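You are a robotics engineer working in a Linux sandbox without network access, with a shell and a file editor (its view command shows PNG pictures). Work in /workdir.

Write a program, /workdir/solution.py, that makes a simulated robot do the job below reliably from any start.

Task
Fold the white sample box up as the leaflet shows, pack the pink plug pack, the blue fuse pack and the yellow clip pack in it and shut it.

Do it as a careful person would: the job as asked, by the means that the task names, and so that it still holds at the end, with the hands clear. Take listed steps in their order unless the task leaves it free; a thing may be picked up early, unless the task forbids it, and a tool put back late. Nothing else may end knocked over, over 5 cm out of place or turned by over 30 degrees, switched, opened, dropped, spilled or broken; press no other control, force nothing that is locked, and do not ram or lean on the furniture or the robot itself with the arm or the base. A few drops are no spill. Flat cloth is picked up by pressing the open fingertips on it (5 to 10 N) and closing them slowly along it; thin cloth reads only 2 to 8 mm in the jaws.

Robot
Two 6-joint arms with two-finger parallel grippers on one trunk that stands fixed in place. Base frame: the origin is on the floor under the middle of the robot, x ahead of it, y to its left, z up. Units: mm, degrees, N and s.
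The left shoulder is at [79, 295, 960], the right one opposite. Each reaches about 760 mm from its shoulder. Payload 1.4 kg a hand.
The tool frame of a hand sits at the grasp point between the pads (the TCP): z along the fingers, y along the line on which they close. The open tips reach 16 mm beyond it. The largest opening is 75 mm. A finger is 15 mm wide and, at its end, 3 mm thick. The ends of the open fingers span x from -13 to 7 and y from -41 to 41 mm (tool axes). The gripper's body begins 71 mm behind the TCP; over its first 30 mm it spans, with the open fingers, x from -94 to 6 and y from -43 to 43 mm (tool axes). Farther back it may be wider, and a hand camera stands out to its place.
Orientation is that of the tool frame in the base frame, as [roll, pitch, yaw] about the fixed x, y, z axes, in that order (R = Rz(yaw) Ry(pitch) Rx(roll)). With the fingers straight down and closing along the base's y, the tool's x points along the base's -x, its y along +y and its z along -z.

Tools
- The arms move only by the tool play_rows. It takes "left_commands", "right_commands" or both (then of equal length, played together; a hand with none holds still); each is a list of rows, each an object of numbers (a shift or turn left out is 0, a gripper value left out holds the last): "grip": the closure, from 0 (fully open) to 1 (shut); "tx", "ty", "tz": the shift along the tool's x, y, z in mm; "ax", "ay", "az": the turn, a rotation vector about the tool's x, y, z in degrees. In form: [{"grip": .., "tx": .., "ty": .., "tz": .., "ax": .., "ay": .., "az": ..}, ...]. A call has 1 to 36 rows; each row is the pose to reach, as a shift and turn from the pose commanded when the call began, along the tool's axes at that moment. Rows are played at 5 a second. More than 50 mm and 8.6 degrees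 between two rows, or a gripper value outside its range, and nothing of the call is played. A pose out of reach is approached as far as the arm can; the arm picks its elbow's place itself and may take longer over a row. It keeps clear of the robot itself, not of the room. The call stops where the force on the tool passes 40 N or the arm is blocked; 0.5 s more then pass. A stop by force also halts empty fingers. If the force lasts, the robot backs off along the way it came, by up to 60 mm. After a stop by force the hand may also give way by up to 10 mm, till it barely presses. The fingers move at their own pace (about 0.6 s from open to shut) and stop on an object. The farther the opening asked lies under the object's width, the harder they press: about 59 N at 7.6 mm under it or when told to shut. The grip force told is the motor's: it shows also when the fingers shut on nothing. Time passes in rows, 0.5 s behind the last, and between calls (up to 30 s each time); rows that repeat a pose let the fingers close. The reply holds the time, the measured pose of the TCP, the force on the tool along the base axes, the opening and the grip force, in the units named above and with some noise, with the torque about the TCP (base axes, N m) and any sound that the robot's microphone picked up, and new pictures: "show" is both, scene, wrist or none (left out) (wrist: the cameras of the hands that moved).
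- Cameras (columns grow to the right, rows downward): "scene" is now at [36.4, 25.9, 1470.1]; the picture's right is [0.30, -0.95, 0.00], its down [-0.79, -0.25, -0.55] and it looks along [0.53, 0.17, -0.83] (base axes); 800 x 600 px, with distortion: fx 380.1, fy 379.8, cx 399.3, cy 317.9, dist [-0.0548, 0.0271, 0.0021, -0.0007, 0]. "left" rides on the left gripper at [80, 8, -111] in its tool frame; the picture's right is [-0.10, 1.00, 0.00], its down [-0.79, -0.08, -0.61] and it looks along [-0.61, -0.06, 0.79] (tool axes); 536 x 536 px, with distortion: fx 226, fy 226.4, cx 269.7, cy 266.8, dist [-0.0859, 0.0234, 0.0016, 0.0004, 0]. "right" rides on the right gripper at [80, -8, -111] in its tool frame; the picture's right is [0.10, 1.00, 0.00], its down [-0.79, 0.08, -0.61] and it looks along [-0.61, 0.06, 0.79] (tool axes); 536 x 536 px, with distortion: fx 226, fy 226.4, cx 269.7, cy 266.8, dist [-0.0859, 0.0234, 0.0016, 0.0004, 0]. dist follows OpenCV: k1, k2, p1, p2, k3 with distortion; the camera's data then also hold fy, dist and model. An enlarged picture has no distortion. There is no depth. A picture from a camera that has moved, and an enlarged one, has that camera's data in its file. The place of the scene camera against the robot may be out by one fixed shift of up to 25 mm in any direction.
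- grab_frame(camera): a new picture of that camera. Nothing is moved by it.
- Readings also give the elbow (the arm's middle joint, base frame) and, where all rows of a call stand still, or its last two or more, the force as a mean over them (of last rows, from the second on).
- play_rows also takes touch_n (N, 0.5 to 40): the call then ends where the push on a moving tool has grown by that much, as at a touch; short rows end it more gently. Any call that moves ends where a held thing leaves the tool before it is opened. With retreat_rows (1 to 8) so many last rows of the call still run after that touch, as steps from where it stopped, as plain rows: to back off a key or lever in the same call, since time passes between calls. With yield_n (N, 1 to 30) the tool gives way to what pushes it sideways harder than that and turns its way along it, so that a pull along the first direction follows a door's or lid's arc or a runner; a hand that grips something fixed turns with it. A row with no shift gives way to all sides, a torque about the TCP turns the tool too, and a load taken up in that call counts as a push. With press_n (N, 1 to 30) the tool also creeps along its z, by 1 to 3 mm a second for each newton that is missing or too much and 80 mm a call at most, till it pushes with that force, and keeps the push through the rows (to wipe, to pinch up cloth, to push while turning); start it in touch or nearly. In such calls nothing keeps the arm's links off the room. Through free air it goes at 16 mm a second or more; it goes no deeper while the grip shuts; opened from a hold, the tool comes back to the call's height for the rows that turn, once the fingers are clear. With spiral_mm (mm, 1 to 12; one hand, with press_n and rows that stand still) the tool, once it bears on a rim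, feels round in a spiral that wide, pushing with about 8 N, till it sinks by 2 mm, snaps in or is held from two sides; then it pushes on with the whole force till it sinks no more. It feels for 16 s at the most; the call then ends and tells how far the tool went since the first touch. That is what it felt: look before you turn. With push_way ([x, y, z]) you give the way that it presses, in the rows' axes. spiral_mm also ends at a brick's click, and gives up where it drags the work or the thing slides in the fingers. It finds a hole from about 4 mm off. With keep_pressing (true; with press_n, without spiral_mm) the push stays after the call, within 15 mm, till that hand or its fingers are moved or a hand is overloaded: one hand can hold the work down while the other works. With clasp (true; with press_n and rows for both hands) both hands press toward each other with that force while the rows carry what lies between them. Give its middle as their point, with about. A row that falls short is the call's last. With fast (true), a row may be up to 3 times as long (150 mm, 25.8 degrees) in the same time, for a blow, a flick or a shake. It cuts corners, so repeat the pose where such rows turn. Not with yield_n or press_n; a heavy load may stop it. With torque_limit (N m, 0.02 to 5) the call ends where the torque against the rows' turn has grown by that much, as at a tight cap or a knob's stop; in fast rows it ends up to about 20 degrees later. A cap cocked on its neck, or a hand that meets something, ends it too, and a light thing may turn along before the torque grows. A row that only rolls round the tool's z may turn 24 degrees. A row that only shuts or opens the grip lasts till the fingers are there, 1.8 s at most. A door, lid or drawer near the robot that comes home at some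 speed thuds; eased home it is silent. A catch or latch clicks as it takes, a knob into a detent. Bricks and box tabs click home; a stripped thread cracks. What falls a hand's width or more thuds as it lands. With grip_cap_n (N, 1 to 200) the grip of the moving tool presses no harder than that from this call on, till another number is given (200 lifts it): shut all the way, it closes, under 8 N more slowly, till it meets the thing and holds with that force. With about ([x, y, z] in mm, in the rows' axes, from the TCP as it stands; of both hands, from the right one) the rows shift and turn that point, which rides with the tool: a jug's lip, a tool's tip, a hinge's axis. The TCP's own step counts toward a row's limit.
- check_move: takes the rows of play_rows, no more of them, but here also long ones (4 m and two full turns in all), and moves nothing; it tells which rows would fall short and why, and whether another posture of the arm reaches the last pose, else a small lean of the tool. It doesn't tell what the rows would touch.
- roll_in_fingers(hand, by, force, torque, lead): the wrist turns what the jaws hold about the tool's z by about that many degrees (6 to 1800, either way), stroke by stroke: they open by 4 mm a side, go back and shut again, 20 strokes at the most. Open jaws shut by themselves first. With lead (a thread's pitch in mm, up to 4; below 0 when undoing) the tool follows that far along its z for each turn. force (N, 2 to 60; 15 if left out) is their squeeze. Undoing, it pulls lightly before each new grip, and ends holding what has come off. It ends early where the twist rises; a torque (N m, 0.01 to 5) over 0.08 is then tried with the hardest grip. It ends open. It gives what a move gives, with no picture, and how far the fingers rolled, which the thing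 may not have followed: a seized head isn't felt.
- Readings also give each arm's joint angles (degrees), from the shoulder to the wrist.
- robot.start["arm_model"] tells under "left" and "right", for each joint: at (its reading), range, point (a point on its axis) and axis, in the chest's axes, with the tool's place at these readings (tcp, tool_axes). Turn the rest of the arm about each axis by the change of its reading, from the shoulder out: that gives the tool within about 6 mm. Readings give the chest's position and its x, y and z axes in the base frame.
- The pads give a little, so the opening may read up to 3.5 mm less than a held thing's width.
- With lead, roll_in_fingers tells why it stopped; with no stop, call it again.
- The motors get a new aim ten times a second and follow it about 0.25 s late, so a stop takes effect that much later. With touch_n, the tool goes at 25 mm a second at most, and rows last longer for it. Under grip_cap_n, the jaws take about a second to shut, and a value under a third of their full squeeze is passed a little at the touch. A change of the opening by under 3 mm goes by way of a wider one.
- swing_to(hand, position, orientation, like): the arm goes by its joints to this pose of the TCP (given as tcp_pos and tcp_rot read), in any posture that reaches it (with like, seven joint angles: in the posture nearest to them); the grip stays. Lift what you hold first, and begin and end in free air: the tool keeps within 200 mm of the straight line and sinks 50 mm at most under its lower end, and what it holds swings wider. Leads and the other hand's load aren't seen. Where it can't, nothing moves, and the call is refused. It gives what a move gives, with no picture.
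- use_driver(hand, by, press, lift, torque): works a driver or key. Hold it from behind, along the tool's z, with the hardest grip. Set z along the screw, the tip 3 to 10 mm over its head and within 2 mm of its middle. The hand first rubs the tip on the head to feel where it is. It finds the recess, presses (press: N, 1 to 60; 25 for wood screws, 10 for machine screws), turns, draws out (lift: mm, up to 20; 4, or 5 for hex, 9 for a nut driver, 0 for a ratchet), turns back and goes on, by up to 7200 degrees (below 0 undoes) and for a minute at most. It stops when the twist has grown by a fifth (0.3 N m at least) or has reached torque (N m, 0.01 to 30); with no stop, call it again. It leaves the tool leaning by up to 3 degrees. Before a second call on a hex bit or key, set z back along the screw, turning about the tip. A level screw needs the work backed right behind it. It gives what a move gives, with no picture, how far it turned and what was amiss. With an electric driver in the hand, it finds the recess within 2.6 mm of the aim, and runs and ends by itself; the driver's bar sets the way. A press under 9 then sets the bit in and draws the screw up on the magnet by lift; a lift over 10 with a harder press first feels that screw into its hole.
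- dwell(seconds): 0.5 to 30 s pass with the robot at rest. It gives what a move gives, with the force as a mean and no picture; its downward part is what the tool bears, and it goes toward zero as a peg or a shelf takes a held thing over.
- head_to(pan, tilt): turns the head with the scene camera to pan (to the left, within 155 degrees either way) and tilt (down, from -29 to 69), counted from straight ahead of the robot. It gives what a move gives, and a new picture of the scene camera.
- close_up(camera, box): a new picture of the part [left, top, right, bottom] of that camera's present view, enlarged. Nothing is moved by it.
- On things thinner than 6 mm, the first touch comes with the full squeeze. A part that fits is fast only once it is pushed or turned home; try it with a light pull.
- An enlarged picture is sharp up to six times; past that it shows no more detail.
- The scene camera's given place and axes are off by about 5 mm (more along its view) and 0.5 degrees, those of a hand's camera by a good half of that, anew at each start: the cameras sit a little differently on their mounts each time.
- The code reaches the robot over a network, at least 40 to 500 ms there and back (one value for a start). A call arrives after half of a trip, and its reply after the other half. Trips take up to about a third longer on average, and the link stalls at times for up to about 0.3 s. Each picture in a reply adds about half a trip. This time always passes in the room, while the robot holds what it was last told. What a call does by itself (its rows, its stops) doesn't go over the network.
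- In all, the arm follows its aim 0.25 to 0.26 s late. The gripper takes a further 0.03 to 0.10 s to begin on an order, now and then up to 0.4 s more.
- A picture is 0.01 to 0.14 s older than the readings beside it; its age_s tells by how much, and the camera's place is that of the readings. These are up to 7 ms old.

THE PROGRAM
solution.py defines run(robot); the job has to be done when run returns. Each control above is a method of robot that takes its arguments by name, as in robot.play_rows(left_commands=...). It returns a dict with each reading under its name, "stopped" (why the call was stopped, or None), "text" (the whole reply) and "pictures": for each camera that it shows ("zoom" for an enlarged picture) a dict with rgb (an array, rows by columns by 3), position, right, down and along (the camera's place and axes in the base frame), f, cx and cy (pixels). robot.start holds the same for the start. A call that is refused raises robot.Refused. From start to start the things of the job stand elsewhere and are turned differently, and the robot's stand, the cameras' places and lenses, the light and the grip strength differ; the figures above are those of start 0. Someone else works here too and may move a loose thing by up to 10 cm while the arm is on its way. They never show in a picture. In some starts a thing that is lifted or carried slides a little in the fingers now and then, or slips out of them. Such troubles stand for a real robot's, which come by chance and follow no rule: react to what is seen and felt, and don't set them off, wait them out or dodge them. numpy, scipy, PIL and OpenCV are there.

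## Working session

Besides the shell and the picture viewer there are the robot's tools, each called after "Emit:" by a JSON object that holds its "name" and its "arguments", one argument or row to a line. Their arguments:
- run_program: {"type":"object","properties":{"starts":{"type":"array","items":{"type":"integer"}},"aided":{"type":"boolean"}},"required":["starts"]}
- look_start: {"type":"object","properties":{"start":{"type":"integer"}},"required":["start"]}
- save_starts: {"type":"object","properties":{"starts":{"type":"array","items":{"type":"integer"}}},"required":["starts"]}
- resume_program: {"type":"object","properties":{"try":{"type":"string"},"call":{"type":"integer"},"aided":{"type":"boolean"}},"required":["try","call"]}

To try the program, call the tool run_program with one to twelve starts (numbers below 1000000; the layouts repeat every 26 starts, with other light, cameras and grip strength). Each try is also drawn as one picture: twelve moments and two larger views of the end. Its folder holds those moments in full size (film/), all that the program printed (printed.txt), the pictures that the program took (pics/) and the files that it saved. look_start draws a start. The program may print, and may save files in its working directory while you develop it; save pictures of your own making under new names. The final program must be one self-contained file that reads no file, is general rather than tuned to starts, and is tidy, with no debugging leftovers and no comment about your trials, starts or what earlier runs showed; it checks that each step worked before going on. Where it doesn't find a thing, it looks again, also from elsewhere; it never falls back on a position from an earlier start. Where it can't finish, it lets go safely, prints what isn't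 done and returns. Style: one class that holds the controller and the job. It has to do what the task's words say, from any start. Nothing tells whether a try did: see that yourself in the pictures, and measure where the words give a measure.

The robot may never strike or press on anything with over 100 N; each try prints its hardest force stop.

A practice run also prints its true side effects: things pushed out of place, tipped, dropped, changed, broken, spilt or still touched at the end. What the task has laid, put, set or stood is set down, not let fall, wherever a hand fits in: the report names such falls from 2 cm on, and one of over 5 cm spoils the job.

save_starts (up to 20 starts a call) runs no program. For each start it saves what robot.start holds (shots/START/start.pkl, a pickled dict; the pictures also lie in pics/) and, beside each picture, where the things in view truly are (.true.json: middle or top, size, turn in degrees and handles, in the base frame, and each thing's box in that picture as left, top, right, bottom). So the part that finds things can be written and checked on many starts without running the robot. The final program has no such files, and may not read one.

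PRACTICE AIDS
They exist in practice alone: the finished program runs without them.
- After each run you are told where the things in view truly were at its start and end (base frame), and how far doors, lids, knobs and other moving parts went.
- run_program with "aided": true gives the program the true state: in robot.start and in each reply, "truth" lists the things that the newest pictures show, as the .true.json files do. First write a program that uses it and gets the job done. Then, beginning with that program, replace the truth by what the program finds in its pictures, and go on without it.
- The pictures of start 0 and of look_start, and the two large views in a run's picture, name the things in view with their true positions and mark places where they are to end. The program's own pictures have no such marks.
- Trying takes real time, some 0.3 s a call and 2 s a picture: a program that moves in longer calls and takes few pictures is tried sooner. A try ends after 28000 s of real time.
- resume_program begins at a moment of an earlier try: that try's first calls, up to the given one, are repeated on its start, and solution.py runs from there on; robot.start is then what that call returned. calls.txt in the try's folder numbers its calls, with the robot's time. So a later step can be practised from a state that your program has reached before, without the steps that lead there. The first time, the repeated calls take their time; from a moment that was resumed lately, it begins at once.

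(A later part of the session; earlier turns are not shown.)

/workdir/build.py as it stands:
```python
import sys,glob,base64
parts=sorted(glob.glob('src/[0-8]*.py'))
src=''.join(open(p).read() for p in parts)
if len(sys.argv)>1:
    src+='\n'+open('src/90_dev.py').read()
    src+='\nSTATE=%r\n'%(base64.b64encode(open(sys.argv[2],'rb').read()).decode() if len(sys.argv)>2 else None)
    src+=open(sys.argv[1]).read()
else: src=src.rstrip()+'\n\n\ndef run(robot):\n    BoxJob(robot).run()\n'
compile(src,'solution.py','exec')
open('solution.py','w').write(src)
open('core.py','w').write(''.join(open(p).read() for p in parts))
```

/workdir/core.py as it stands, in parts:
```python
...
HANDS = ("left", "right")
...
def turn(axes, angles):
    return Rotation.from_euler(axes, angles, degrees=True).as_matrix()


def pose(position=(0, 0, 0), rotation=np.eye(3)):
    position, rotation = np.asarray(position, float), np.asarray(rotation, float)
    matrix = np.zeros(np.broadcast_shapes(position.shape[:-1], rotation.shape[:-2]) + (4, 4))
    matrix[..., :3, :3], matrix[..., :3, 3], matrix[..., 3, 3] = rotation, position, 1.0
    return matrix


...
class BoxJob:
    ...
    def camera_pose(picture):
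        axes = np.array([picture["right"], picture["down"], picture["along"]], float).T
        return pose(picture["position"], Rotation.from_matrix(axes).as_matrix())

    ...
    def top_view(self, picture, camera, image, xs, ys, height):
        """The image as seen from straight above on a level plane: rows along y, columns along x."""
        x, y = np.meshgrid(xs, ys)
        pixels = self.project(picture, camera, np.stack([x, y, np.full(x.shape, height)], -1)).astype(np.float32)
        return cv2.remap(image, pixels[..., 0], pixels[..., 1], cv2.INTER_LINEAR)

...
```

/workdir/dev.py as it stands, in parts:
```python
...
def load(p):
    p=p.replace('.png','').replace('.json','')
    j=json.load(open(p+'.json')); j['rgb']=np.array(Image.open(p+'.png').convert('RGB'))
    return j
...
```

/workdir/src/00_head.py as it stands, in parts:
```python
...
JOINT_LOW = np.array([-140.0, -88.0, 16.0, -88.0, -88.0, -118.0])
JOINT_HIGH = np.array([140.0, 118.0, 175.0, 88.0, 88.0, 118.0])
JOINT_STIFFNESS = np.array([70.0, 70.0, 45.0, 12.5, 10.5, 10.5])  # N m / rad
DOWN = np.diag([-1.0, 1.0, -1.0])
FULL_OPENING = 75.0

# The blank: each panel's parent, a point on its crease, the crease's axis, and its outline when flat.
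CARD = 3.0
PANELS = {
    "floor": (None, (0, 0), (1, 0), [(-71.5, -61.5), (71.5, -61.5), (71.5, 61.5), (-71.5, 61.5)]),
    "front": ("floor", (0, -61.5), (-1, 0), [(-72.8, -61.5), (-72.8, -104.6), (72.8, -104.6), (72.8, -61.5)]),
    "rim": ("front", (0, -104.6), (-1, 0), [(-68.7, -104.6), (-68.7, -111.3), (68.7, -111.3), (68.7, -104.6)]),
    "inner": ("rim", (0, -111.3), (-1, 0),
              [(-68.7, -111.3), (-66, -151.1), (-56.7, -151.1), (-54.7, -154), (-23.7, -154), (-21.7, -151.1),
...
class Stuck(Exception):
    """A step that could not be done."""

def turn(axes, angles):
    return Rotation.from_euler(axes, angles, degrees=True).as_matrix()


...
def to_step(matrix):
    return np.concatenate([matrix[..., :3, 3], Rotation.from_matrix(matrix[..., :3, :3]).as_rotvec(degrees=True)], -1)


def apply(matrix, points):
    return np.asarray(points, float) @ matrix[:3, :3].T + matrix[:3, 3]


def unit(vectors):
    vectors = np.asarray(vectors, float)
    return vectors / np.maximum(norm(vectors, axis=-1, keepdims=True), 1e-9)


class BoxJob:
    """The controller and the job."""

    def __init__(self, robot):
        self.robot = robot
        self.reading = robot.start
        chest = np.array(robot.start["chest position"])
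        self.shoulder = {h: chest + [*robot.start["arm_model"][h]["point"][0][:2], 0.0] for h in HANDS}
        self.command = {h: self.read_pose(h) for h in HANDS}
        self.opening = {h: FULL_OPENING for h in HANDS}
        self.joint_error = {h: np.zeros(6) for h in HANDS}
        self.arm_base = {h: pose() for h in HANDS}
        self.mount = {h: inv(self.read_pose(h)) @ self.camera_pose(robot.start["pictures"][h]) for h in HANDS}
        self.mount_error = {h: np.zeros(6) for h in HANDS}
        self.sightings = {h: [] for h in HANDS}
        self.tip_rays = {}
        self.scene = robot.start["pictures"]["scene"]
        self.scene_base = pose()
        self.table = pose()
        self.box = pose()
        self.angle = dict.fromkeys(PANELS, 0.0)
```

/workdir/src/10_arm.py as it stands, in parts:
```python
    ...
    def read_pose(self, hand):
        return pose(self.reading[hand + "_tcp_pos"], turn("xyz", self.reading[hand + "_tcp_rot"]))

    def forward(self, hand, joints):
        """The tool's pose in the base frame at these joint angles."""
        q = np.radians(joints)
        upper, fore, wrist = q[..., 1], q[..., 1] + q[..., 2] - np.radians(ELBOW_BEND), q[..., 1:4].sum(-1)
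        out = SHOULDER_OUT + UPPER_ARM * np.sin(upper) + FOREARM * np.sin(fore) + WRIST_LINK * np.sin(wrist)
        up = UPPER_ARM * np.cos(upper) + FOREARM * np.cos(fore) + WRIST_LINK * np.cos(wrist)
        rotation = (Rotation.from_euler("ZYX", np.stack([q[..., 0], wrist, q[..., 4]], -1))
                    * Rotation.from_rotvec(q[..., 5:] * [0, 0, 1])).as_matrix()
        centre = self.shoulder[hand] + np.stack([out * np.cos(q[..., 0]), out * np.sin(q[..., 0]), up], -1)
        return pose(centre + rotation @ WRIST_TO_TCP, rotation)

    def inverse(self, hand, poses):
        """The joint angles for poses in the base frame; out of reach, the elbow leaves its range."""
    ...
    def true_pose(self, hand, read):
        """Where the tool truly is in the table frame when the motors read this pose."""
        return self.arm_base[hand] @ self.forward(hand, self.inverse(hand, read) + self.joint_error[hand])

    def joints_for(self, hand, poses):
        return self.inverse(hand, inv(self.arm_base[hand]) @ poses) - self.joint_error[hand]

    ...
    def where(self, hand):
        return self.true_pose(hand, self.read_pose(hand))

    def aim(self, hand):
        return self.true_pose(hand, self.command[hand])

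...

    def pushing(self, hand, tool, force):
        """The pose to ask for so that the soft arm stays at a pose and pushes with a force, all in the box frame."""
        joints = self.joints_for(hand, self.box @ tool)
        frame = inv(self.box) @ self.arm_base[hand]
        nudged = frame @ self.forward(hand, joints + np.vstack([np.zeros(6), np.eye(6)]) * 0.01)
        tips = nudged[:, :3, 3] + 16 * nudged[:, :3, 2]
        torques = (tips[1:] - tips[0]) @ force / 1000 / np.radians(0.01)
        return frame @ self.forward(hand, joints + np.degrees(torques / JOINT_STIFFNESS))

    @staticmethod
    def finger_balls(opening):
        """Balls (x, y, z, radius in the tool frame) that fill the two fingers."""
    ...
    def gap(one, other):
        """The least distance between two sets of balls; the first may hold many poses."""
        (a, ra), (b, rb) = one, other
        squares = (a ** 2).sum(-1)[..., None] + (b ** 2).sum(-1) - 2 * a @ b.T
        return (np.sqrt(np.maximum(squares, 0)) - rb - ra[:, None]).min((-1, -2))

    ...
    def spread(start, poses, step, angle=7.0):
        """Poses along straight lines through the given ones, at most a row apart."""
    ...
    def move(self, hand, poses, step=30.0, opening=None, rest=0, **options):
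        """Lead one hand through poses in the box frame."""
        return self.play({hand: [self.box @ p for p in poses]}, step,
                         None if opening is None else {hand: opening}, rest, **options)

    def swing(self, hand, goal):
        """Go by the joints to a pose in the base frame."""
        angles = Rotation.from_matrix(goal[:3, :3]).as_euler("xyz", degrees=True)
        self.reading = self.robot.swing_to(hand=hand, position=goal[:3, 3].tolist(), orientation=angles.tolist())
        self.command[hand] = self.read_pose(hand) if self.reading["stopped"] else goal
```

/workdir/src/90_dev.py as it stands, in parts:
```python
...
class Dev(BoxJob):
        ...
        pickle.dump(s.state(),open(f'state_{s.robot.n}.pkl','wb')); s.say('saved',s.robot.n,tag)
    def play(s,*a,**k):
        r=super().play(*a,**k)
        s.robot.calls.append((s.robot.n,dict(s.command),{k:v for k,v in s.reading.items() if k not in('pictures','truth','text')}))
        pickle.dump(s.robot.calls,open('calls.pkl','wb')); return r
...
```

```bash
cd /workdir && ls exp runs pics && for f in e3 e16 e17 e18 e20; do echo "--- $f"; cat exp/$f.py; done; cat lg wm
```

```text
exp:
base.py
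e1.py
e10.py
e11.py
e12.py
e13.py
e14.py
e15.py
e16.py
e17.py
e18.py
e19.py
e2.py
e20.py
e3.py
e4.py
e5.py
e6.py
e7.py
e8.py
e9.py

pics:
m.jpg
m.png
rect.png

runs:
002_start0
003_start0
004_start10
004_start2
005_start7
006_start7
007_start7
008_start7
009_start7
010_start7
011_start7
012_start7
013_start7
014_start7
015_start7
016_start7
017_start7
018_start7
019_start7
020_start7
021_start7
022_start7
023_start7
024_start7
025_start7
026_start7
027_start7
028_start7
029_start7
030_start7
031_start7
--- e3
def tool(p,yaw=0,lx=0,ly=0,pt=(0,0,16)):
    # lx,ly: lean of the hand's body toward +x / +y of the box
    R=Rotation.from_rotvec([-ly,lx,0],degrees=True).as_matrix()@turn('z',yaw)@DOWN
    return pose(np.array(p)-R@pt,R)
def run(robot):
    j=Dev(robot); t0=time.time()
    for h,s in (('left',1),('right',-1)): j.swing(h,pose([230,s*430,1000],DOWN))
    j.find_blank(); j.say('table',j.table[:3,3],to_step(j.table)[5],time.time()-t0)
    for h,s in (('left',1),('right',-1)):
        sh=apply(inv(j.table),j.shoulder[h]); u=unit(sh[:2]); az=np.degrees(np.arctan2(-u[1],-u[0])); v=np.array([-u[1],u[0]])
        for k,(p,yaw,a,b) in enumerate([([0,20,110],0,25,0),([-20,0,45],0,25,0),([60,0,40],-40,30,0),([-60,0,40],40,15,20),([0,60*s,40],40,30,-20),([0,-60,40],-40,40,20),([0,0,40],0,40,0)]):
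            l=a*u+b*v; P=tool(p,az+yaw,*l)
            j.move(h,[P],rest=1)
            pic,cam=j.hand_view(h); cam2,share=j.fit_blank(pic,cam,7 if k==0 else 2,True)
            if share>.6: j.sightings[h].append((j.camera_pose(pic)@inv(j.mount[h]),cam2))
            if k and h not in j.tip_rays: j.say('tips',j.sight_fingertips(h))
            r=j.fit_arm(h)
            j.say(h,k,'room %.0f'%j.joint_room(h,P),'share %.2f'%share,'pred err',to_step(j.mount[h]@inv(cam)@cam2@inv(j.mount[h])),j.joint_error[h],j.mount_error[h],'%.0f'%(time.time()-t0))
        j.say(r[:42].reshape(-1,6).std(0),r[-4:])
        j.move(h,[tool([-60,s*220,150],az,*(20*u))],opening=0)
    j.save()
--- e16
def run(robot):
    j=Dev(robot,STATE)
    h='left'; y=20
    R0=turn('z',-90)@DOWN
    for lean,N,cap in ((3.2,14,9),(3.2,20,12)):
        w=56
        R=turn('y',lean)@R0; pt=(0,-w/2,16); x=66; W=lambda t: watch(j,'right',[90,y,8],t,45)
        j.move(h,[at([x,y,10],R,pt)],opening=w)
        j.move(h,[at([x,y,-3],R,pt),j.pushing(h,at([x,y,3],R,pt),[0,0,-N])],step=12,rest=1); j.st('press',h,pt); W('press')
        j.say('rot err',to_step(inv(j.box@at([x,y,3],R,pt))@j.where(h)),j.reading['left_torque'])
        pt=(0,-22.5,16); x=68
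        j.move(h,[inv(j.box)@j.aim(h)]+[j.pushing(h,at([x,y,3],turn('y',a)@R0,pt),[-2,0,-N]) for a in (-4,-11,-18,-25,-32,-39)],step=40,opening=30,grip_cap_n=cap); W('roll'); j.st('roll w %.1f'%(j.reading['left_gripper_width']),h,pt,h); j.say(j.reading['left_torque'],j.reading['clock'])
        ok=j.robot.fresh['far side']['now']>20
        j.move(h,[at([x,y,4],turn('y',-30)@R0,pt),at([x,y,15],R0,pt)],opening=56); j.st('off',h,pt,h)
        if ok: break
    j.save()
--- e17
def run(robot):
    j=Dev(robot,STATE); lens(j)
    h='left'; y=48
    R=turn('y',-18)@turn('x',-10)@turn('z',-90)@DOWN; pt=(7,-2.7,16)
    j.move(h,[at([100,y,60],R,pt),at([123,y,12],R,pt)],opening=0,rest=1)
    j.move(h,[at([123,y,-7],R,pt),at([42,y,-9],R,pt)],step=6,rest=1); j.st('drag',h,pt,h)
    j.move(h,[at([60,y,0],R,pt),at([65,y,40],R,pt)],step=15)
    j.move(h,[tool([0,20,70],-30,-20,10)],opening=75,rest=1); j.st('off',h,pt,h)
    pic,cam=j.hand_view(h)
    j.box=pose([-58,0,0])
    cam2,share=j.fit_blank(pic,inv(j.box)@cam,4,True); B=cam@inv(cam2); j.say(share,to_step(B))
    j.box=pose([*B[:2,3],0],turn('z',to_step(B)[5]))
    R=turn('z',100)@turn('y',-52)@DOWN
    j.move('right',[at([-55,-150,35],R,(7,0,16))],opening=75)
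    j.save()
    h='left'; y=20; N=14
    R0=turn('z',-90)@DOWN; W=lambda t: watch(j,'right',[-85,y,15],t,45)
    for k,(w,a0,end) in enumerate([(56,-22,15),(50,-22,20),(40,-15,25)]):
        R=turn('y',a0)@R0; pt=(0,w/2,16); x=-66
        j.move(h,[at([x,y,10],R,pt)],opening=w); j.st('above',h,pt,h)
        j.move(h,[at([x,y,-5],R,pt)],step=12); j.st('touch',h,pt)
        if j.force(h)[2]<1.5: return
        j.move(h,[j.pushing(h,at([x,y,3],R,pt),[0,0,-N])],step=12,rest=1); j.st('press',h,pt)
        j.move(h,[],opening=30 if k==0 else 0,grip_cap_n=8)
        w=j.reading['left_gripper_width']; pt=(0,w/2,16); j.st('closed %.1f'%w,h,pt,h); j.say(j.reading['left_torque'],j.reading['clock']); W('closed')
        x=apply(inv(j.box)@j.where(h),pt)[0]
        j.move(h,[j.pushing(h,at([x,y,3],turn('y',a)@R0,pt),[0,0,-N]) for a in np.linspace(a0,end,7)[1:]],step=40); j.st('roll w %.1f'%(j.reading['left_gripper_width']),h,pt,h); j.say(j.reading['left_torque'],j.reading['clock']); W('roll')
        j.move(h,[j.pushing(h,at([x,y,3],turn('y',a0)@R0,pt),[0,0,-4])],step=40,opening=56); j.st('off',h,pt,h); W('off')
        j.robot.dwell(seconds=10); j.st('later',h,pt,h)
    j.robot.dwell(seconds=30); j.st('later',h,pt,h)
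    j.save()
--- e18
def run(robot):
    j=Dev(robot,STATE)
    h='left'; y=20; N=14
    R0=turn('z',-90)@DOWN; W=lambda t: watch(j,'right',[-85,y,15],t,45)
    for k,(w,a0,end) in enumerate([(64,-22,15),(56,-22,20),(50,-15,25)]):
        R=turn('y',a0)@R0; pt=(0,w/2,16); x=-66
        if k==0: j.move(h,[at([x,y,60],R,pt),at([x,y,45],R,pt)],opening=w)
        j.move(h,[at([x,y,10],R,pt)],step=12,opening=w); j.st('above',h,pt,h)
        if j.force(h)[2]>2.5: return
        j.move(h,[at([x,y,-5],R,pt)],step=12); j.st('touch',h,pt)
        if j.force(h)[2]<1.5: return
        j.move(h,[j.pushing(h,at([x,y,3],R,pt),[0,0,-N])],step=12,rest=1); j.st('press',h,pt)
        j.move(h,[],opening=30 if k==0 else 0,grip_cap_n=8)
        w=j.reading['left_gripper_width']; pt=(0,w/2,16); j.st('closed %.1f'%w,h,pt,h); j.say(j.reading['left_torque'],j.reading['clock']); W('closed')
        x=apply(inv(j.box)@j.where(h),pt)[0]
        j.move(h,[j.pushing(h,at([x,y,3],turn('y',a)@R0,pt),[0,0,-N]) for a in np.linspace(a0,end,7)[1:]],step=40); j.st('roll w %.1f'%(j.reading['left_gripper_width']),h,pt,h); j.say(j.reading['left_torque'],j.reading['clock']); W('roll')
        j.move(h,[j.pushing(h,at([x,y,3],turn('y',a0)@R0,pt),[0,0,-4])],step=40,opening=56); j.st('off',h,pt,h); W('off')
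        j.robot.dwell(seconds=10); j.st('later',h,pt,h)
    j.robot.dwell(seconds=30); j.st('later',h,pt,h)
    j.save()
--- e20
def run(robot):
    j=Dev(robot,STATE)
    pt=(7,0,16); h='right'
    R=turn('z',100)@turn('y',-38)@DOWN; c=[35,-45]
    j.move('left',[at([-104,40,62],turn('x',-20)@DOWN,(-13,0,9))],opening=0)
    j.move(h,[at([*c,40],R,pt),at([*c,6],R,pt)],opening=60)
    j.move(h,[at([*c,0],R,pt),j.pushing(h,at([*c,3],R,pt),[0,0,-14])],step=10,rest=2); j.st('press',h,pt)
    h='left'; R=turn('x',-20)@DOWN; pt=(-16,0,6); y=25
    def arc(a,r=43): return np.array([-71.5-r*np.cos(np.radians(a)),y,1.5+r*np.sin(np.radians(a))])
    j.move(h,[at([-98,y,42],R,pt)],step=10); j.st('ready',h,pt,h)
    j.save()
    for a,f,d in ((70,2,30),(85,5,35),(100,8,40),(120,10,50),(140,11,65),(160,12,80),(175,16,90)):
        j.move(h,[j.pushing(h,at(arc(a),R,pt),[f*np.cos(np.radians(d)),0,-f*np.sin(np.radians(d))])],step=15); j.st('push %d'%a,h,pt,h)
    j.snap('flat',(-50,0,10),90)
    j.move(h,[at(arc(a),R,pt) for a in (150,120,90)]+[at([-98,y,62],R,pt)],step=20); j.st('free',h,pt,h)
    j.robot.dwell(seconds=20); j.st('later',h,pt,h)
    j.save()
#!/bin/sh
d=${1:-$(ls -d /workdir/runs/* | tail -1)}; echo $d; grep -v '\[\] $' $d/log.txt | grep -v "grab_frame\|\[''\] $" | cut -c1-${W:-260}
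#!/usr/bin/env python3
import sys,glob
from PIL import Image,ImageDraw
d=sorted(glob.glob('/workdir/runs/*'))[-1]
cols=int(sys.argv[1]) if len(sys.argv)>1 else 3
crop=tuple(map(int,sys.argv[2].split(','))) if len(sys.argv)>2 and sys.argv[2]!='-' else None
pat=sys.argv[3] if len(sys.argv)>3 else 'w_*.jpg'
fs=sorted(glob.glob(pat if '/' in pat else d+'/'+pat)); ims=[Image.open(f) for f in fs]
if crop: ims=[m.crop(crop) for m in ims]
w=min(ims[0].width,1500//cols); ims=[m.resize((w,m.height*w//m.width),Image.LANCZOS) for m in ims]; h=max(m.height for m in ims)
o=Image.new('RGB',(w*cols,h*-(-len(ims)//cols)))
for i,(m,f) in enumerate(zip(ims,fs)):
    ImageDraw.Draw(m).text((3,3),f.split('/')[-1][:-4],fill=(255,0,0)); o.paste(m,(i%cols*w,i//cols*h))
o.save('/workdir/pics/m.jpg',quality=90)
```

View /workdir/start0/pics/000_scene.png

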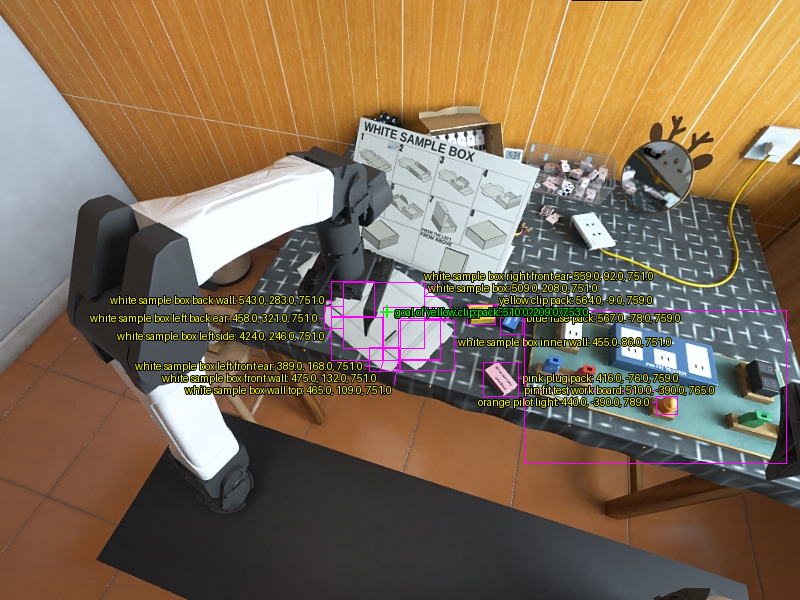

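```bash
cd /workdir && ls runs/002_start0 runs/002_start0/pics runs/003_start0 runs/003_start0/pics runs/031_start7 | head -120; cat mont.py; ls shots/3 shots/3/pics
```

```text
runs/002_start0:
calls.txt
film
film.png
pics
printed.txt
solution.py

runs/002_start0/pics:
000_left.json
000_left.png
000_right.json
000_right.png
000_scene.json
000_scene.png
001_zoom.json
001_zoom.png
003_zoom.json
003_zoom.png
004_zoom.json
004_zoom.png
005_zoom.json
005_zoom.png
006_zoom.json
006_zoom.png
007_zoom.json
007_zoom.png
008_zoom.json
008_zoom.png
009_scene.json
009_scene.png

runs/003_start0:
calls.txt
film
film.png
log.pkl
pics
printed.txt
solution.py

runs/003_start0/pics:
000_left.json
000_left.png
000_right.json
000_right.png
000_scene.json
000_scene.png
002_zoom.json
002_zoom.png
004_zoom.json
004_zoom.png
005_zoom.json
005_zoom.png
008_zoom.json
008_zoom.png
009_zoom.json
009_zoom.png
011_zoom.json
011_zoom.png
012_zoom.json
012_zoom.png
015_zoom.json
015_zoom.png
016_zoom.json
016_zoom.png
018_zoom.json
018_zoom.png
019_zoom.json
019_zoom.png
022_zoom.json
022_zoom.png
023_zoom.json
023_zoom.png

runs/031_start7:
calls.pkl
calls.txt
film
film.png
log.txt
pics
printed.txt
solution.py
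state_73.pkl
w_059_press.jpg
w_061_roll.jpg
w_067_press.jpg
w_069_roll.jpg
import sys
from PIL import Image, ImageDraw
def mont(files,out,cols=4,w=400,crop=None,labels=None):
    ims=[Image.open(f).convert('RGB') for f in files]
    if crop: ims=[i.crop(crop) for i in ims]
    ims=[i.resize((w,int(i.height*w/i.width)),Image.LANCZOS) for i in ims]
    h=max(i.height for i in ims)
    rows=(len(ims)+cols-1)//cols
    M=Image.new('RGB',(w*cols,h*rows))
    for k,i in enumerate(ims):
        d=ImageDraw.Draw(i); t=(labels[k] if labels else files[k])[-40:]
        d.rectangle([0,0,6*len(t)+4,12],fill='black'); d.text((2,0),t,fill='yellow')
        M.paste(i,((k%cols)*w,(k//cols)*h))
    M.save(out)
if __name__=='__main__':
    mont(sys.argv[4:],sys.argv[1],int(sys.argv[2]),int(sys.argv[3]))
shots/3:
pics
start.pkl

shots/3/pics:
000_left.json
000_left.png
000_left.true.json
000_right.json
000_right.png
000_right.true.json
000_scene.json
000_scene.png
000_scene.true.json
```

```bash
cd /workdir && python3 mont.py pics/m.png 3 520 runs/002_start0/pics/00[3-8]_zoom.png
```

```text
(no output)
```

View /workdir/pics/m.png

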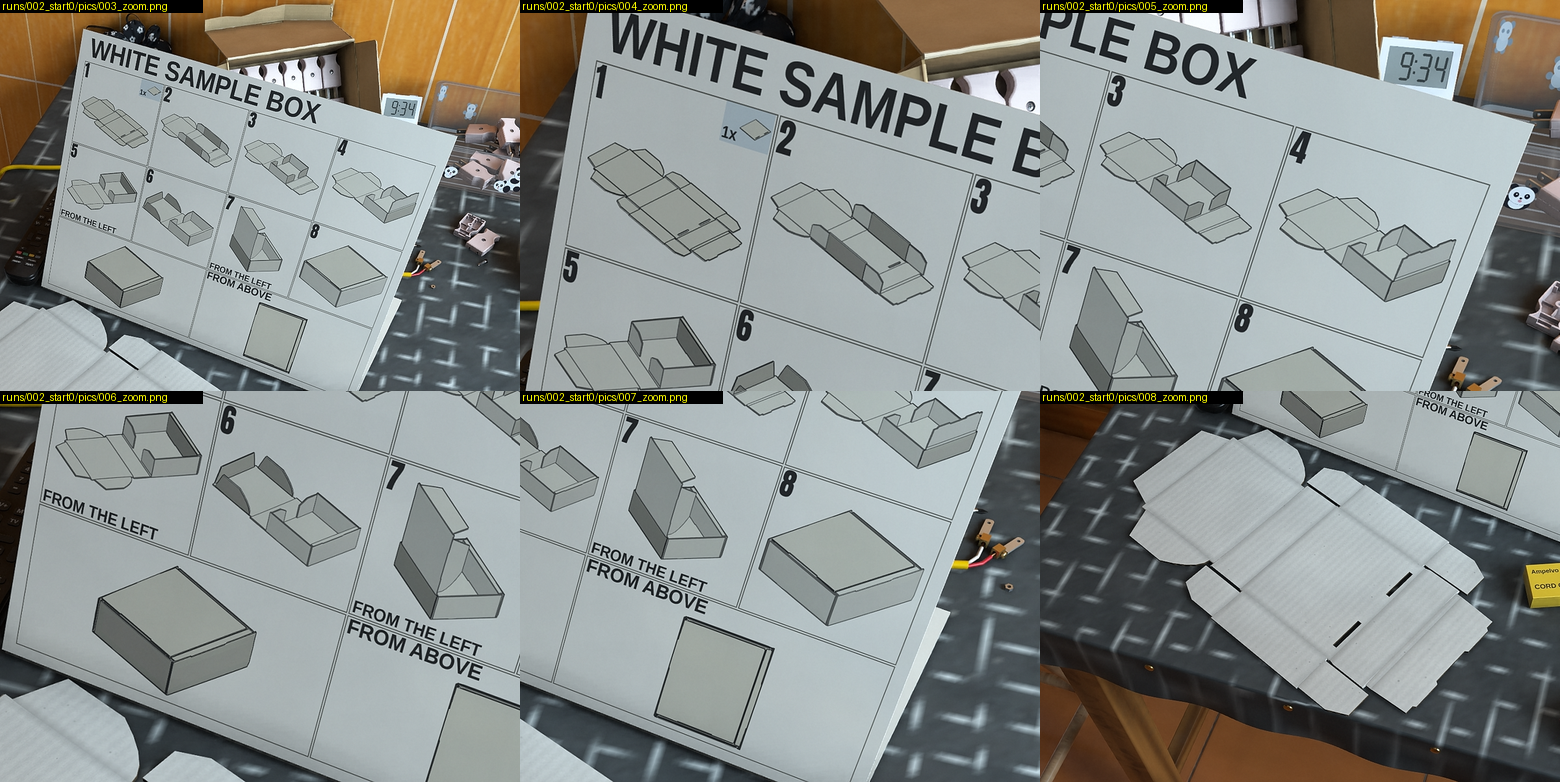

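```bash
cd /workdir
python3 - <<'E'
import json,numpy as np
for s in range(13):
    t=json.load(open(f'shots/{s}/pics/000_scene.true.json'))
    L=t if isinstance(t,list) else t.get('things',t)
    if s==0: print(L[0]); print([x['name'] for x in L])
E
python3 mont.py pics/m.png 4 390 $(for s in 1 2 3 4 5 6 8 9 10 11 12 7; do echo shots/$s/pics/000_scene.png; done)
```

```text
{'name': 'white sample box', 'centre': [509.0, 208.0, 751.0], 'size': [143.0, 123.0, 3.0], 'yaw': -24.0, 'tilt': 0, 'foot_top_z': [750.0, 753.0], 'box': [343, 282, 424, 348]}
['white sample box', 'pink plug pack', 'white sample box inside', 'blue fuse pack', 'yellow clip pack', 'white sample box left front ear', 'white sample box left side', 'orange pilot light', 'white sample box front wall', 'white sample box wall top', 'white sample box left back ear', 'white sample box inner wall', 'white sample box back wall', 'white sample box left lid wing', 'pin fit test work board', 'white sample box right front ear']
```

View /workdir/pics/m.png

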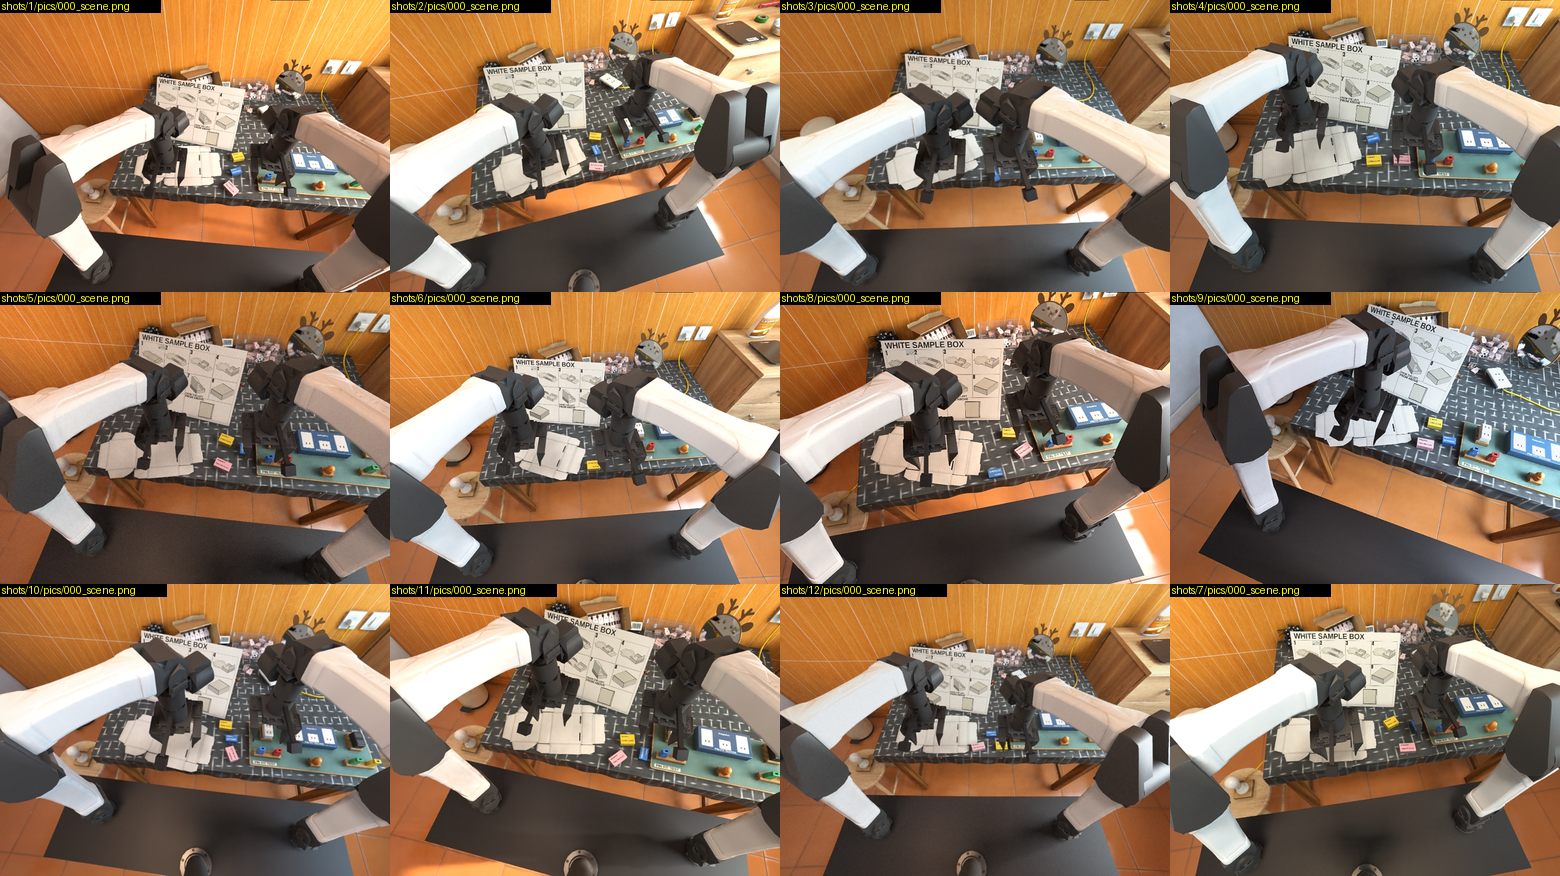

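```bash
cd /workdir && python3 build.py exp/e16.py runs/031_start7/state_73.pkl && cat > rect.py <<'E'
from core import *
import pickle
POSES=[[509.47,207.41,-24.04],[523.08,91.5,6.13],[438.55,36.56,9.38],[494.17,110.5,20.1],[447.91,195.56,15.83],[422.86,188.62,11.77],[481.6,126.06,-20.94],[458.36,42.52,-4.73],[410.2,37.25,-17.57],[549.2,150.11,25.99],[374.6,131.08,-7.47],[404.28,164.1,11.22],[499.37,137.39,0.96]]
class R: pass
def job(s,cls=BoxJob):
    r=R(); r.start=pickle.load(open(f'shots/{s}/start.pkl','rb')); r.Refused=KeyError; j=cls(r)
    x,y,a=POSES[s]; j.table=pose([x,y,750],turn('z',a)); j.arm_base={h:inv(j.table) for h in HANDS}; j.scene_base=inv(j.table); return j
if __name__=='__main__':
    ims=[]
    for s in range(12):
        j=job(s); p=j.scene; cam=j.scene_base@j.camera_pose(p)
        xs=np.arange(-200,260,2.); ys=np.arange(-420,360,2.)
        v=j.top_view(p,cam,np.asarray(p['rgb']),xs,ys,0).transpose(1,0,2)[::-1,::-1].copy()
        for x in (-150,-125,125,150,175): cv2.line(v,(0,int((258-x)/2)),(390,int((258-x)/2)),(255,0,0),1)
        cv2.putText(v,str(s),(3,18),0,.7,(255,255,0),2); ims.append(v)
    cv2.imwrite('pics/m.jpg',np.vstack([np.hstack(ims[i:i+4]) for i in (0,4,8)])[...,::-1])
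E
python3 rect.py
```

```text
(no output)
```

View /workdir/pics/m.jpg

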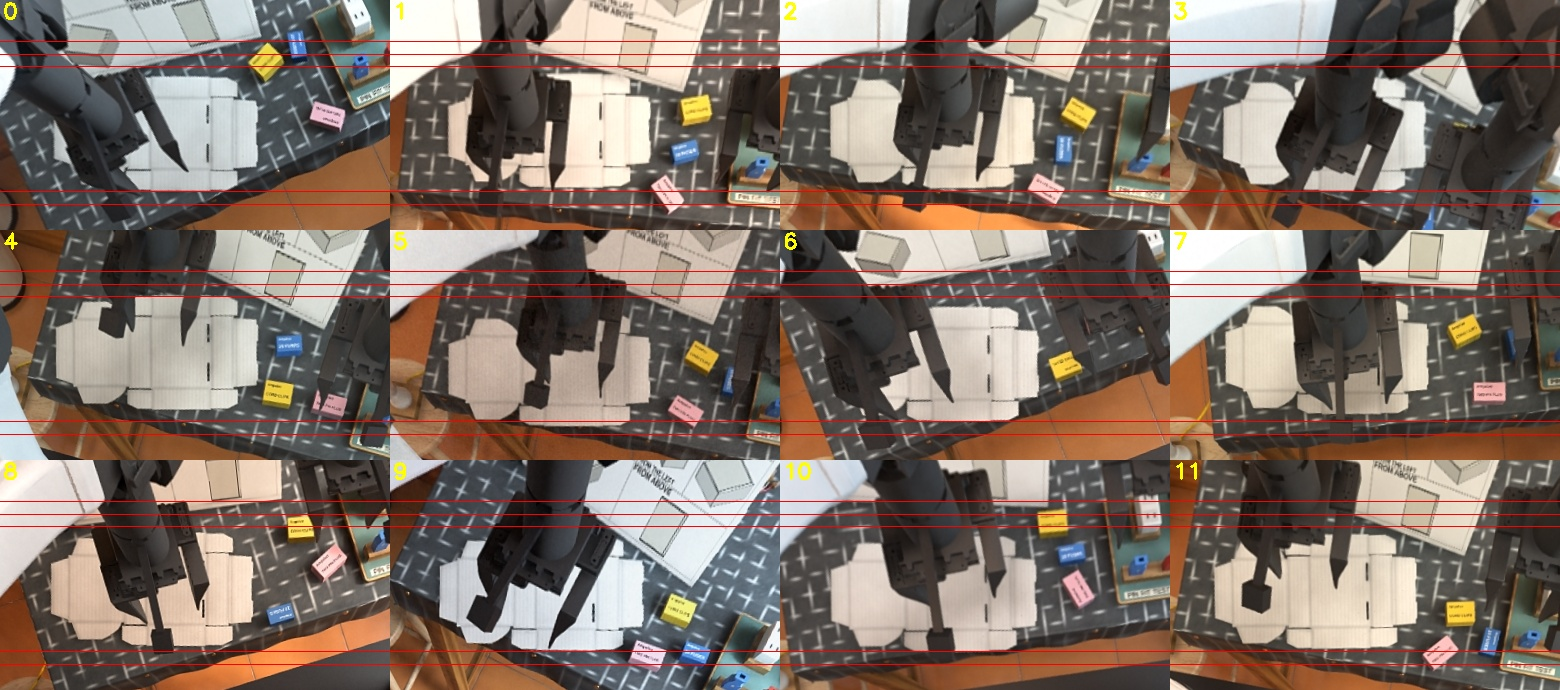

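```bash
cd /workdir
python3 - <<'E'
import re
s=open('src/10_arm.py').read()
a=s.index('    def pushing('); b=s.index('    @staticmethod\n    def finger_balls')
s=s[:a]+'''    def pushing(self, hand, tools, forces):
        """The poses to ask for so that the soft arm stays at poses and pushes with forces, all in the box frame."""
        joints = self.joints_for(hand, self.box @ tools)
        frame = inv(self.box) @ self.arm_base[hand]
        nudged = frame @ self.forward(hand, joints[..., None, :] + np.vstack([np.zeros(6), np.eye(6)]) * 0.01)
        tips = nudged[..., :3, 3] + TIP * nudged[..., :3, 2]
        levers = (tips[..., 1:, :] - tips[..., :1, :]) / 1000 / np.radians(0.01)
        torques = (levers * np.asarray(forces, float)[..., None, :]).sum(-1)
        return frame @ self.forward(hand, joints + np.degrees(torques / JOINT_STIFFNESS))

'''+s[b:]
s=s.replace('''        rotation = (Rotation.from_euler("ZYX", np.stack([q[..., 0], wrist, q[..., 4]], -1))
                    * Rotation.from_rotvec(q[..., 5:] * [0, 0, 1])).as_matrix()
''','''        rotation = (turn("z", joints[..., 0]) @ turn("y", np.degrees(wrist)) @ turn("x", joints[..., 4])
                    @ turn("z", joints[..., 5]))
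''')
a=s.index('    @staticmethod\n    def finger_balls'); b=s.index('    @staticmethod\n    def spread')
balls=s[a:b]; s=s[:a]+s[b:]
a=s.index('    def play('); b=s.index('    def swing(')
s=s[:a]+'''    def move(self, hand, tools, step=30.0, opening=None, rest=0, **options):
        """Lead a hand through poses in the box frame, with one opening or one for each; False if it was stopped."""
        tools = list(tools) or [inv(self.box) @ self.aim(hand)]
        openings = np.broadcast_to(self.opening[hand] if opening is None else opening, len(tools))
        rows, grips, last = [self.command[hand]], [], self.aim(hand)
        for tool, width in zip(tools, openings):
            joints = self.joints_for(hand, np.array(self.spread(last, [self.box @ tool], step)))
            reachable = self.forward(hand, np.clip(joints, JOINT_LOW + 0.5, JOINT_HIGH - 0.5))
            part = self.spread(rows[-1], reachable, 46.0, 8.0)
            rows, grips, last = rows + part, grips + [1 - float(width) / FULL_OPENING] * len(part), self.box @ tool
        rows, grips = np.array(rows[1:] + rows[-1:] * rest), grips + grips[-1:] * rest
        self.opening[hand] = float(openings[-1])
        for first in range(0, len(rows), 36):
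            steps = to_step(inv(self.command[hand]) @ rows[first:first + 36]).tolist()
            commands = [dict(zip(("tx", "ty", "tz", "ax", "ay", "az"), s), grip=g) for s, g in zip(steps, grips[first:])]
            self.reading = self.robot.play_rows(**{hand + "_commands": commands}, **options)
            cut_short = self.reading["stopped"] or hand + " hand out of reach" in self.reading["text"]
            self.command[hand] = self.read_pose(hand) if cut_short else rows[first:first + 36][-1]
            if self.reading["stopped"]:
                return False
        return True

'''+s[b:]
open('src/10_arm.py','w').write(s)
h=open('src/00_head.py').read()
h=h.replace('''def turn(axes, angles):
    return Rotation.from_euler(axes, angles, degrees=True).as_matrix()
''','''def turn(axis, angles):
    """The rotation about x, y or z by an angle, or by each of many."""
    k, angles = "xyz".index(axis), np.radians(angles)
    i, j = (k + 1) % 3, (k + 2) % 3
    matrix = np.zeros(np.shape(angles) + (3, 3))
    matrix[..., k, k], matrix[..., i, i], matrix[..., j, j] = 1.0, np.cos(angles), np.cos(angles)
    matrix[..., j, i], matrix[..., i, j] = np.sin(angles), -np.sin(angles)
    return matrix
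''').replace('FULL_OPENING = 75.0\n','FULL_OPENING = 75.0\nTIP = 16.0  # how far the fingertips reach beyond the TCP\n')
h=h.replace('''def apply(''','''def placed(points, rotation, point_in_tool):
    """The tool poses that bring a point of the tool to given points."""
    return pose(np.asarray(points, float) - (rotation @ np.asarray(point_in_tool, float)[..., None])[..., 0], rotation)


def apply(''')
open('src/00_head.py','w').write(h)
open('src/15_room.py','w').write('''    # ---------------------------------------------------------------- keeping clear

'''+balls+'''    def panel_pose(self, name, angles=None):
        """What takes a panel from the flat blank to its place in the box frame."""
        parent, point, axis, _ = PANELS[name]
        if parent is None:
            return pose()
        crease = pose([*point, CARD / 2], turn("z", np.degrees(np.arctan2(axis[1], axis[0]))))
        angle = {**self.angle, **(angles or {})}[name]
        return self.panel_pose(parent, angles) @ crease @ pose(rotation=turn("x", angle)) @ inv(crease)

    def card_gap(self, bulk, names=PANELS, angles=None):
        """The least distance from a hand's balls to some panels."""
        centres, radii = bulk
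        gaps = []
        for name in names:
            local = apply(inv(self.panel_pose(name, angles)), centres)
            corners = cv2.convexHull(np.float32(PANELS[name][3]))[:, 0]
            normals = unit(np.roll(corners, -1, 0) - corners)[:, ::-1] * [1, -1]
            beside = (local[..., :2] @ normals.T - (corners * normals).sum(1)).max(-1)
            gaps.append((np.hypot(np.maximum(beside, 0), local[..., 2] - CARD / 2) - CARD / 2 - radii).min(-1))
        return np.min(gaps, 0)

    def world_gap(self, bulk):
        """The least distance from a hand's balls to the robot's trunk and to what stands around the box."""
        centres, radii = apply(self.box, bulk[0]), bulk[1]
        base = apply(self.table, centres)
        trunk = np.hypot(np.maximum(base[..., 0] - TRUNK_FRONT, 0), np.maximum(base[..., 2] - TRUNK_TOP, 0))
        clutter = np.interp(norm(centres[..., :2], axis=-1), (150, 160, 290, 300), (0, 20, 20, 65))
        above = np.where(radii > 10, centres[..., 2] - clutter, np.inf)
        behind = 150 + 0.3 * centres[..., 2] - centres[..., 0]
        return (np.min([trunk, above, behind], 0) - radii).min(-1)

    def other_gap(self, hand, bulk):
        """The least distance from a hand's balls to the other hand, as it stands and as it is aimed."""
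        other = HANDS[hand == "left"]
        return np.min([self.gap(bulk, self.bulk(other, inv(self.box) @ tool, self.opening[other]))
                       for tool in (self.where(other), self.aim(other))], 0)

    def reach_room(self, hand, tools):
        """How much room the joints have at poses in the box frame, weighed like a distance."""
        joints = self.joints_for(hand, self.box @ tools)
        return (np.minimum(joints - JOINT_LOW, JOINT_HIGH - joints) * [3, 3, 0.8, 3, 3, 3]).min(-1)

    def box_top(self):
        return max(apply(self.panel_pose(n), np.c_[p[3], np.zeros(len(p[3]))])[:, 2].max() for n, p in PANELS.items())

    def travel(self, hand, goal, opening):
        """Go up, over the box and the other hand, and down to a pose in the box frame."""
        start, frame = inv(self.box) @ self.aim(hand), inv(self.box) @ self.arm_base[hand]
        parked = self.inverse(hand, PARKED[hand]) + self.joint_error[hand]
        ways = []
        for detour in (0.0, 0.3, 0.6, 1.0):
            ends = [pose([0, 0, max(0, max(self.box_top(), 20) + 55 - p[2, 3])]) @ p for p in (start, goal)]
            a, b = np.clip(self.inverse(hand, inv(frame) @ ends), JOINT_LOW + 2, JOINT_HIGH - 2)
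            t = np.linspace(0, 1, 2 + int((abs(a - b).max() + detour * abs(a - parked).max()) / 14))[:, None]
            way = frame @ self.forward(hand, a + (b - a) * t + 4 * t * (1 - t) * detour * (parked - (a + b) / 2))
            bulk = self.bulk(hand, way, max(opening, self.opening[hand]))
            gaps = np.min([self.world_gap(bulk), self.other_gap(hand, bulk) - 10, self.card_gap(bulk)], 0)
            ways.append((min(gaps.min(), gaps[0] - 2, gaps[-1] - 2, 15), -detour, list(way)))
        way = max(ways, key=lambda w: w[:2])[2] + [goal]
        if not self.move(hand, way, 40.0, [self.opening[hand]] + [opening] * (len(way) - 1)):
            raise Stuck("the %s hand was stopped on its way" % hand)

    def park(self, hand):
        self.travel(hand, inv(self.box) @ self.true_pose(hand, PARKED[hand]), self.opening[hand])

''')
h=open('src/00_head.py').read()
h=h.replace('FULL_OPENING = 75.0\n','TRUNK_FRONT, TRUNK_TOP = 125.0, 898.0\nFULL_OPENING = 75.0\n')
h=h.replace('''class BoxJob:''','''PARKED = {"left": pose([230, 430, 1000], DOWN), "right": pose([230, -430, 1000], DOWN)}


class BoxJob:''')
open('src/00_head.py','w').write(h)
d=open('src/90_dev.py').read()
d=d.replace('''    def play(s,*a,**k):
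        r=super().play(*a,**k)''','''    def move(s,*a,**k):
        r=super().move(*a,**k)''')
open('src/90_dev.py','w').write(d)
E
grep -n "left_\|right_" runs/031_start7/calls.txt | head -3 | cut -c1-300; python3 - <<'E'
import pickle
c=pickle.load(open('/workdir/runs/031_start7/calls.pkl','rb'))
print(c[1][2])
E
```

```text
{'stopped': None, 'clock': 88.2, 'left_tcp_pos': [466.0, 68.4, 770.6], 'left_tcp_rot': [-174.6, -2.8, 85.1], 'left_wrist_force': [-1.0, -0.2, 14.2], 'left_torque': [-0.21, -0.36, 0.0], 'left_gripper_width': 55.4, 'left_grip_force': 0.2, 'left_joint angles': [34.3, 68.6, 0.0, 46.4, 71.1, 89.8, -60.5], 'left_elbow': [278.8, 150.2, 1057.0], 'right_tcp_pos': [452.4, -73.5, 816.2], 'right_tcp_rot': [-175.1, 56.6, -89.5], 'right_wrist_force': [-1.2, -0.1, 0.6], 'right_torque': [0.01, -0.03, 0.01], 'right_gripper_width': 74.2, 'right_grip_force': 0.1, 'right_joint angles': [16.5, 34.9, 0.0, 110.7, 4.9, 39.1, -57.0], 'right_elbow': [223.9, -251.0, 1177.0], "left joints allow a turn about the tool's z of": [50.0, -180.0], 'chest position': [-0.1, 0.0, 959.9], 'chest axes': [[1.0, 0.0, 0.0002], [0.0, 1.0, 0.0], [-0.0002, 0.0, 1.0]], 'head pan, tilt': [8.0, 57.9]}
```

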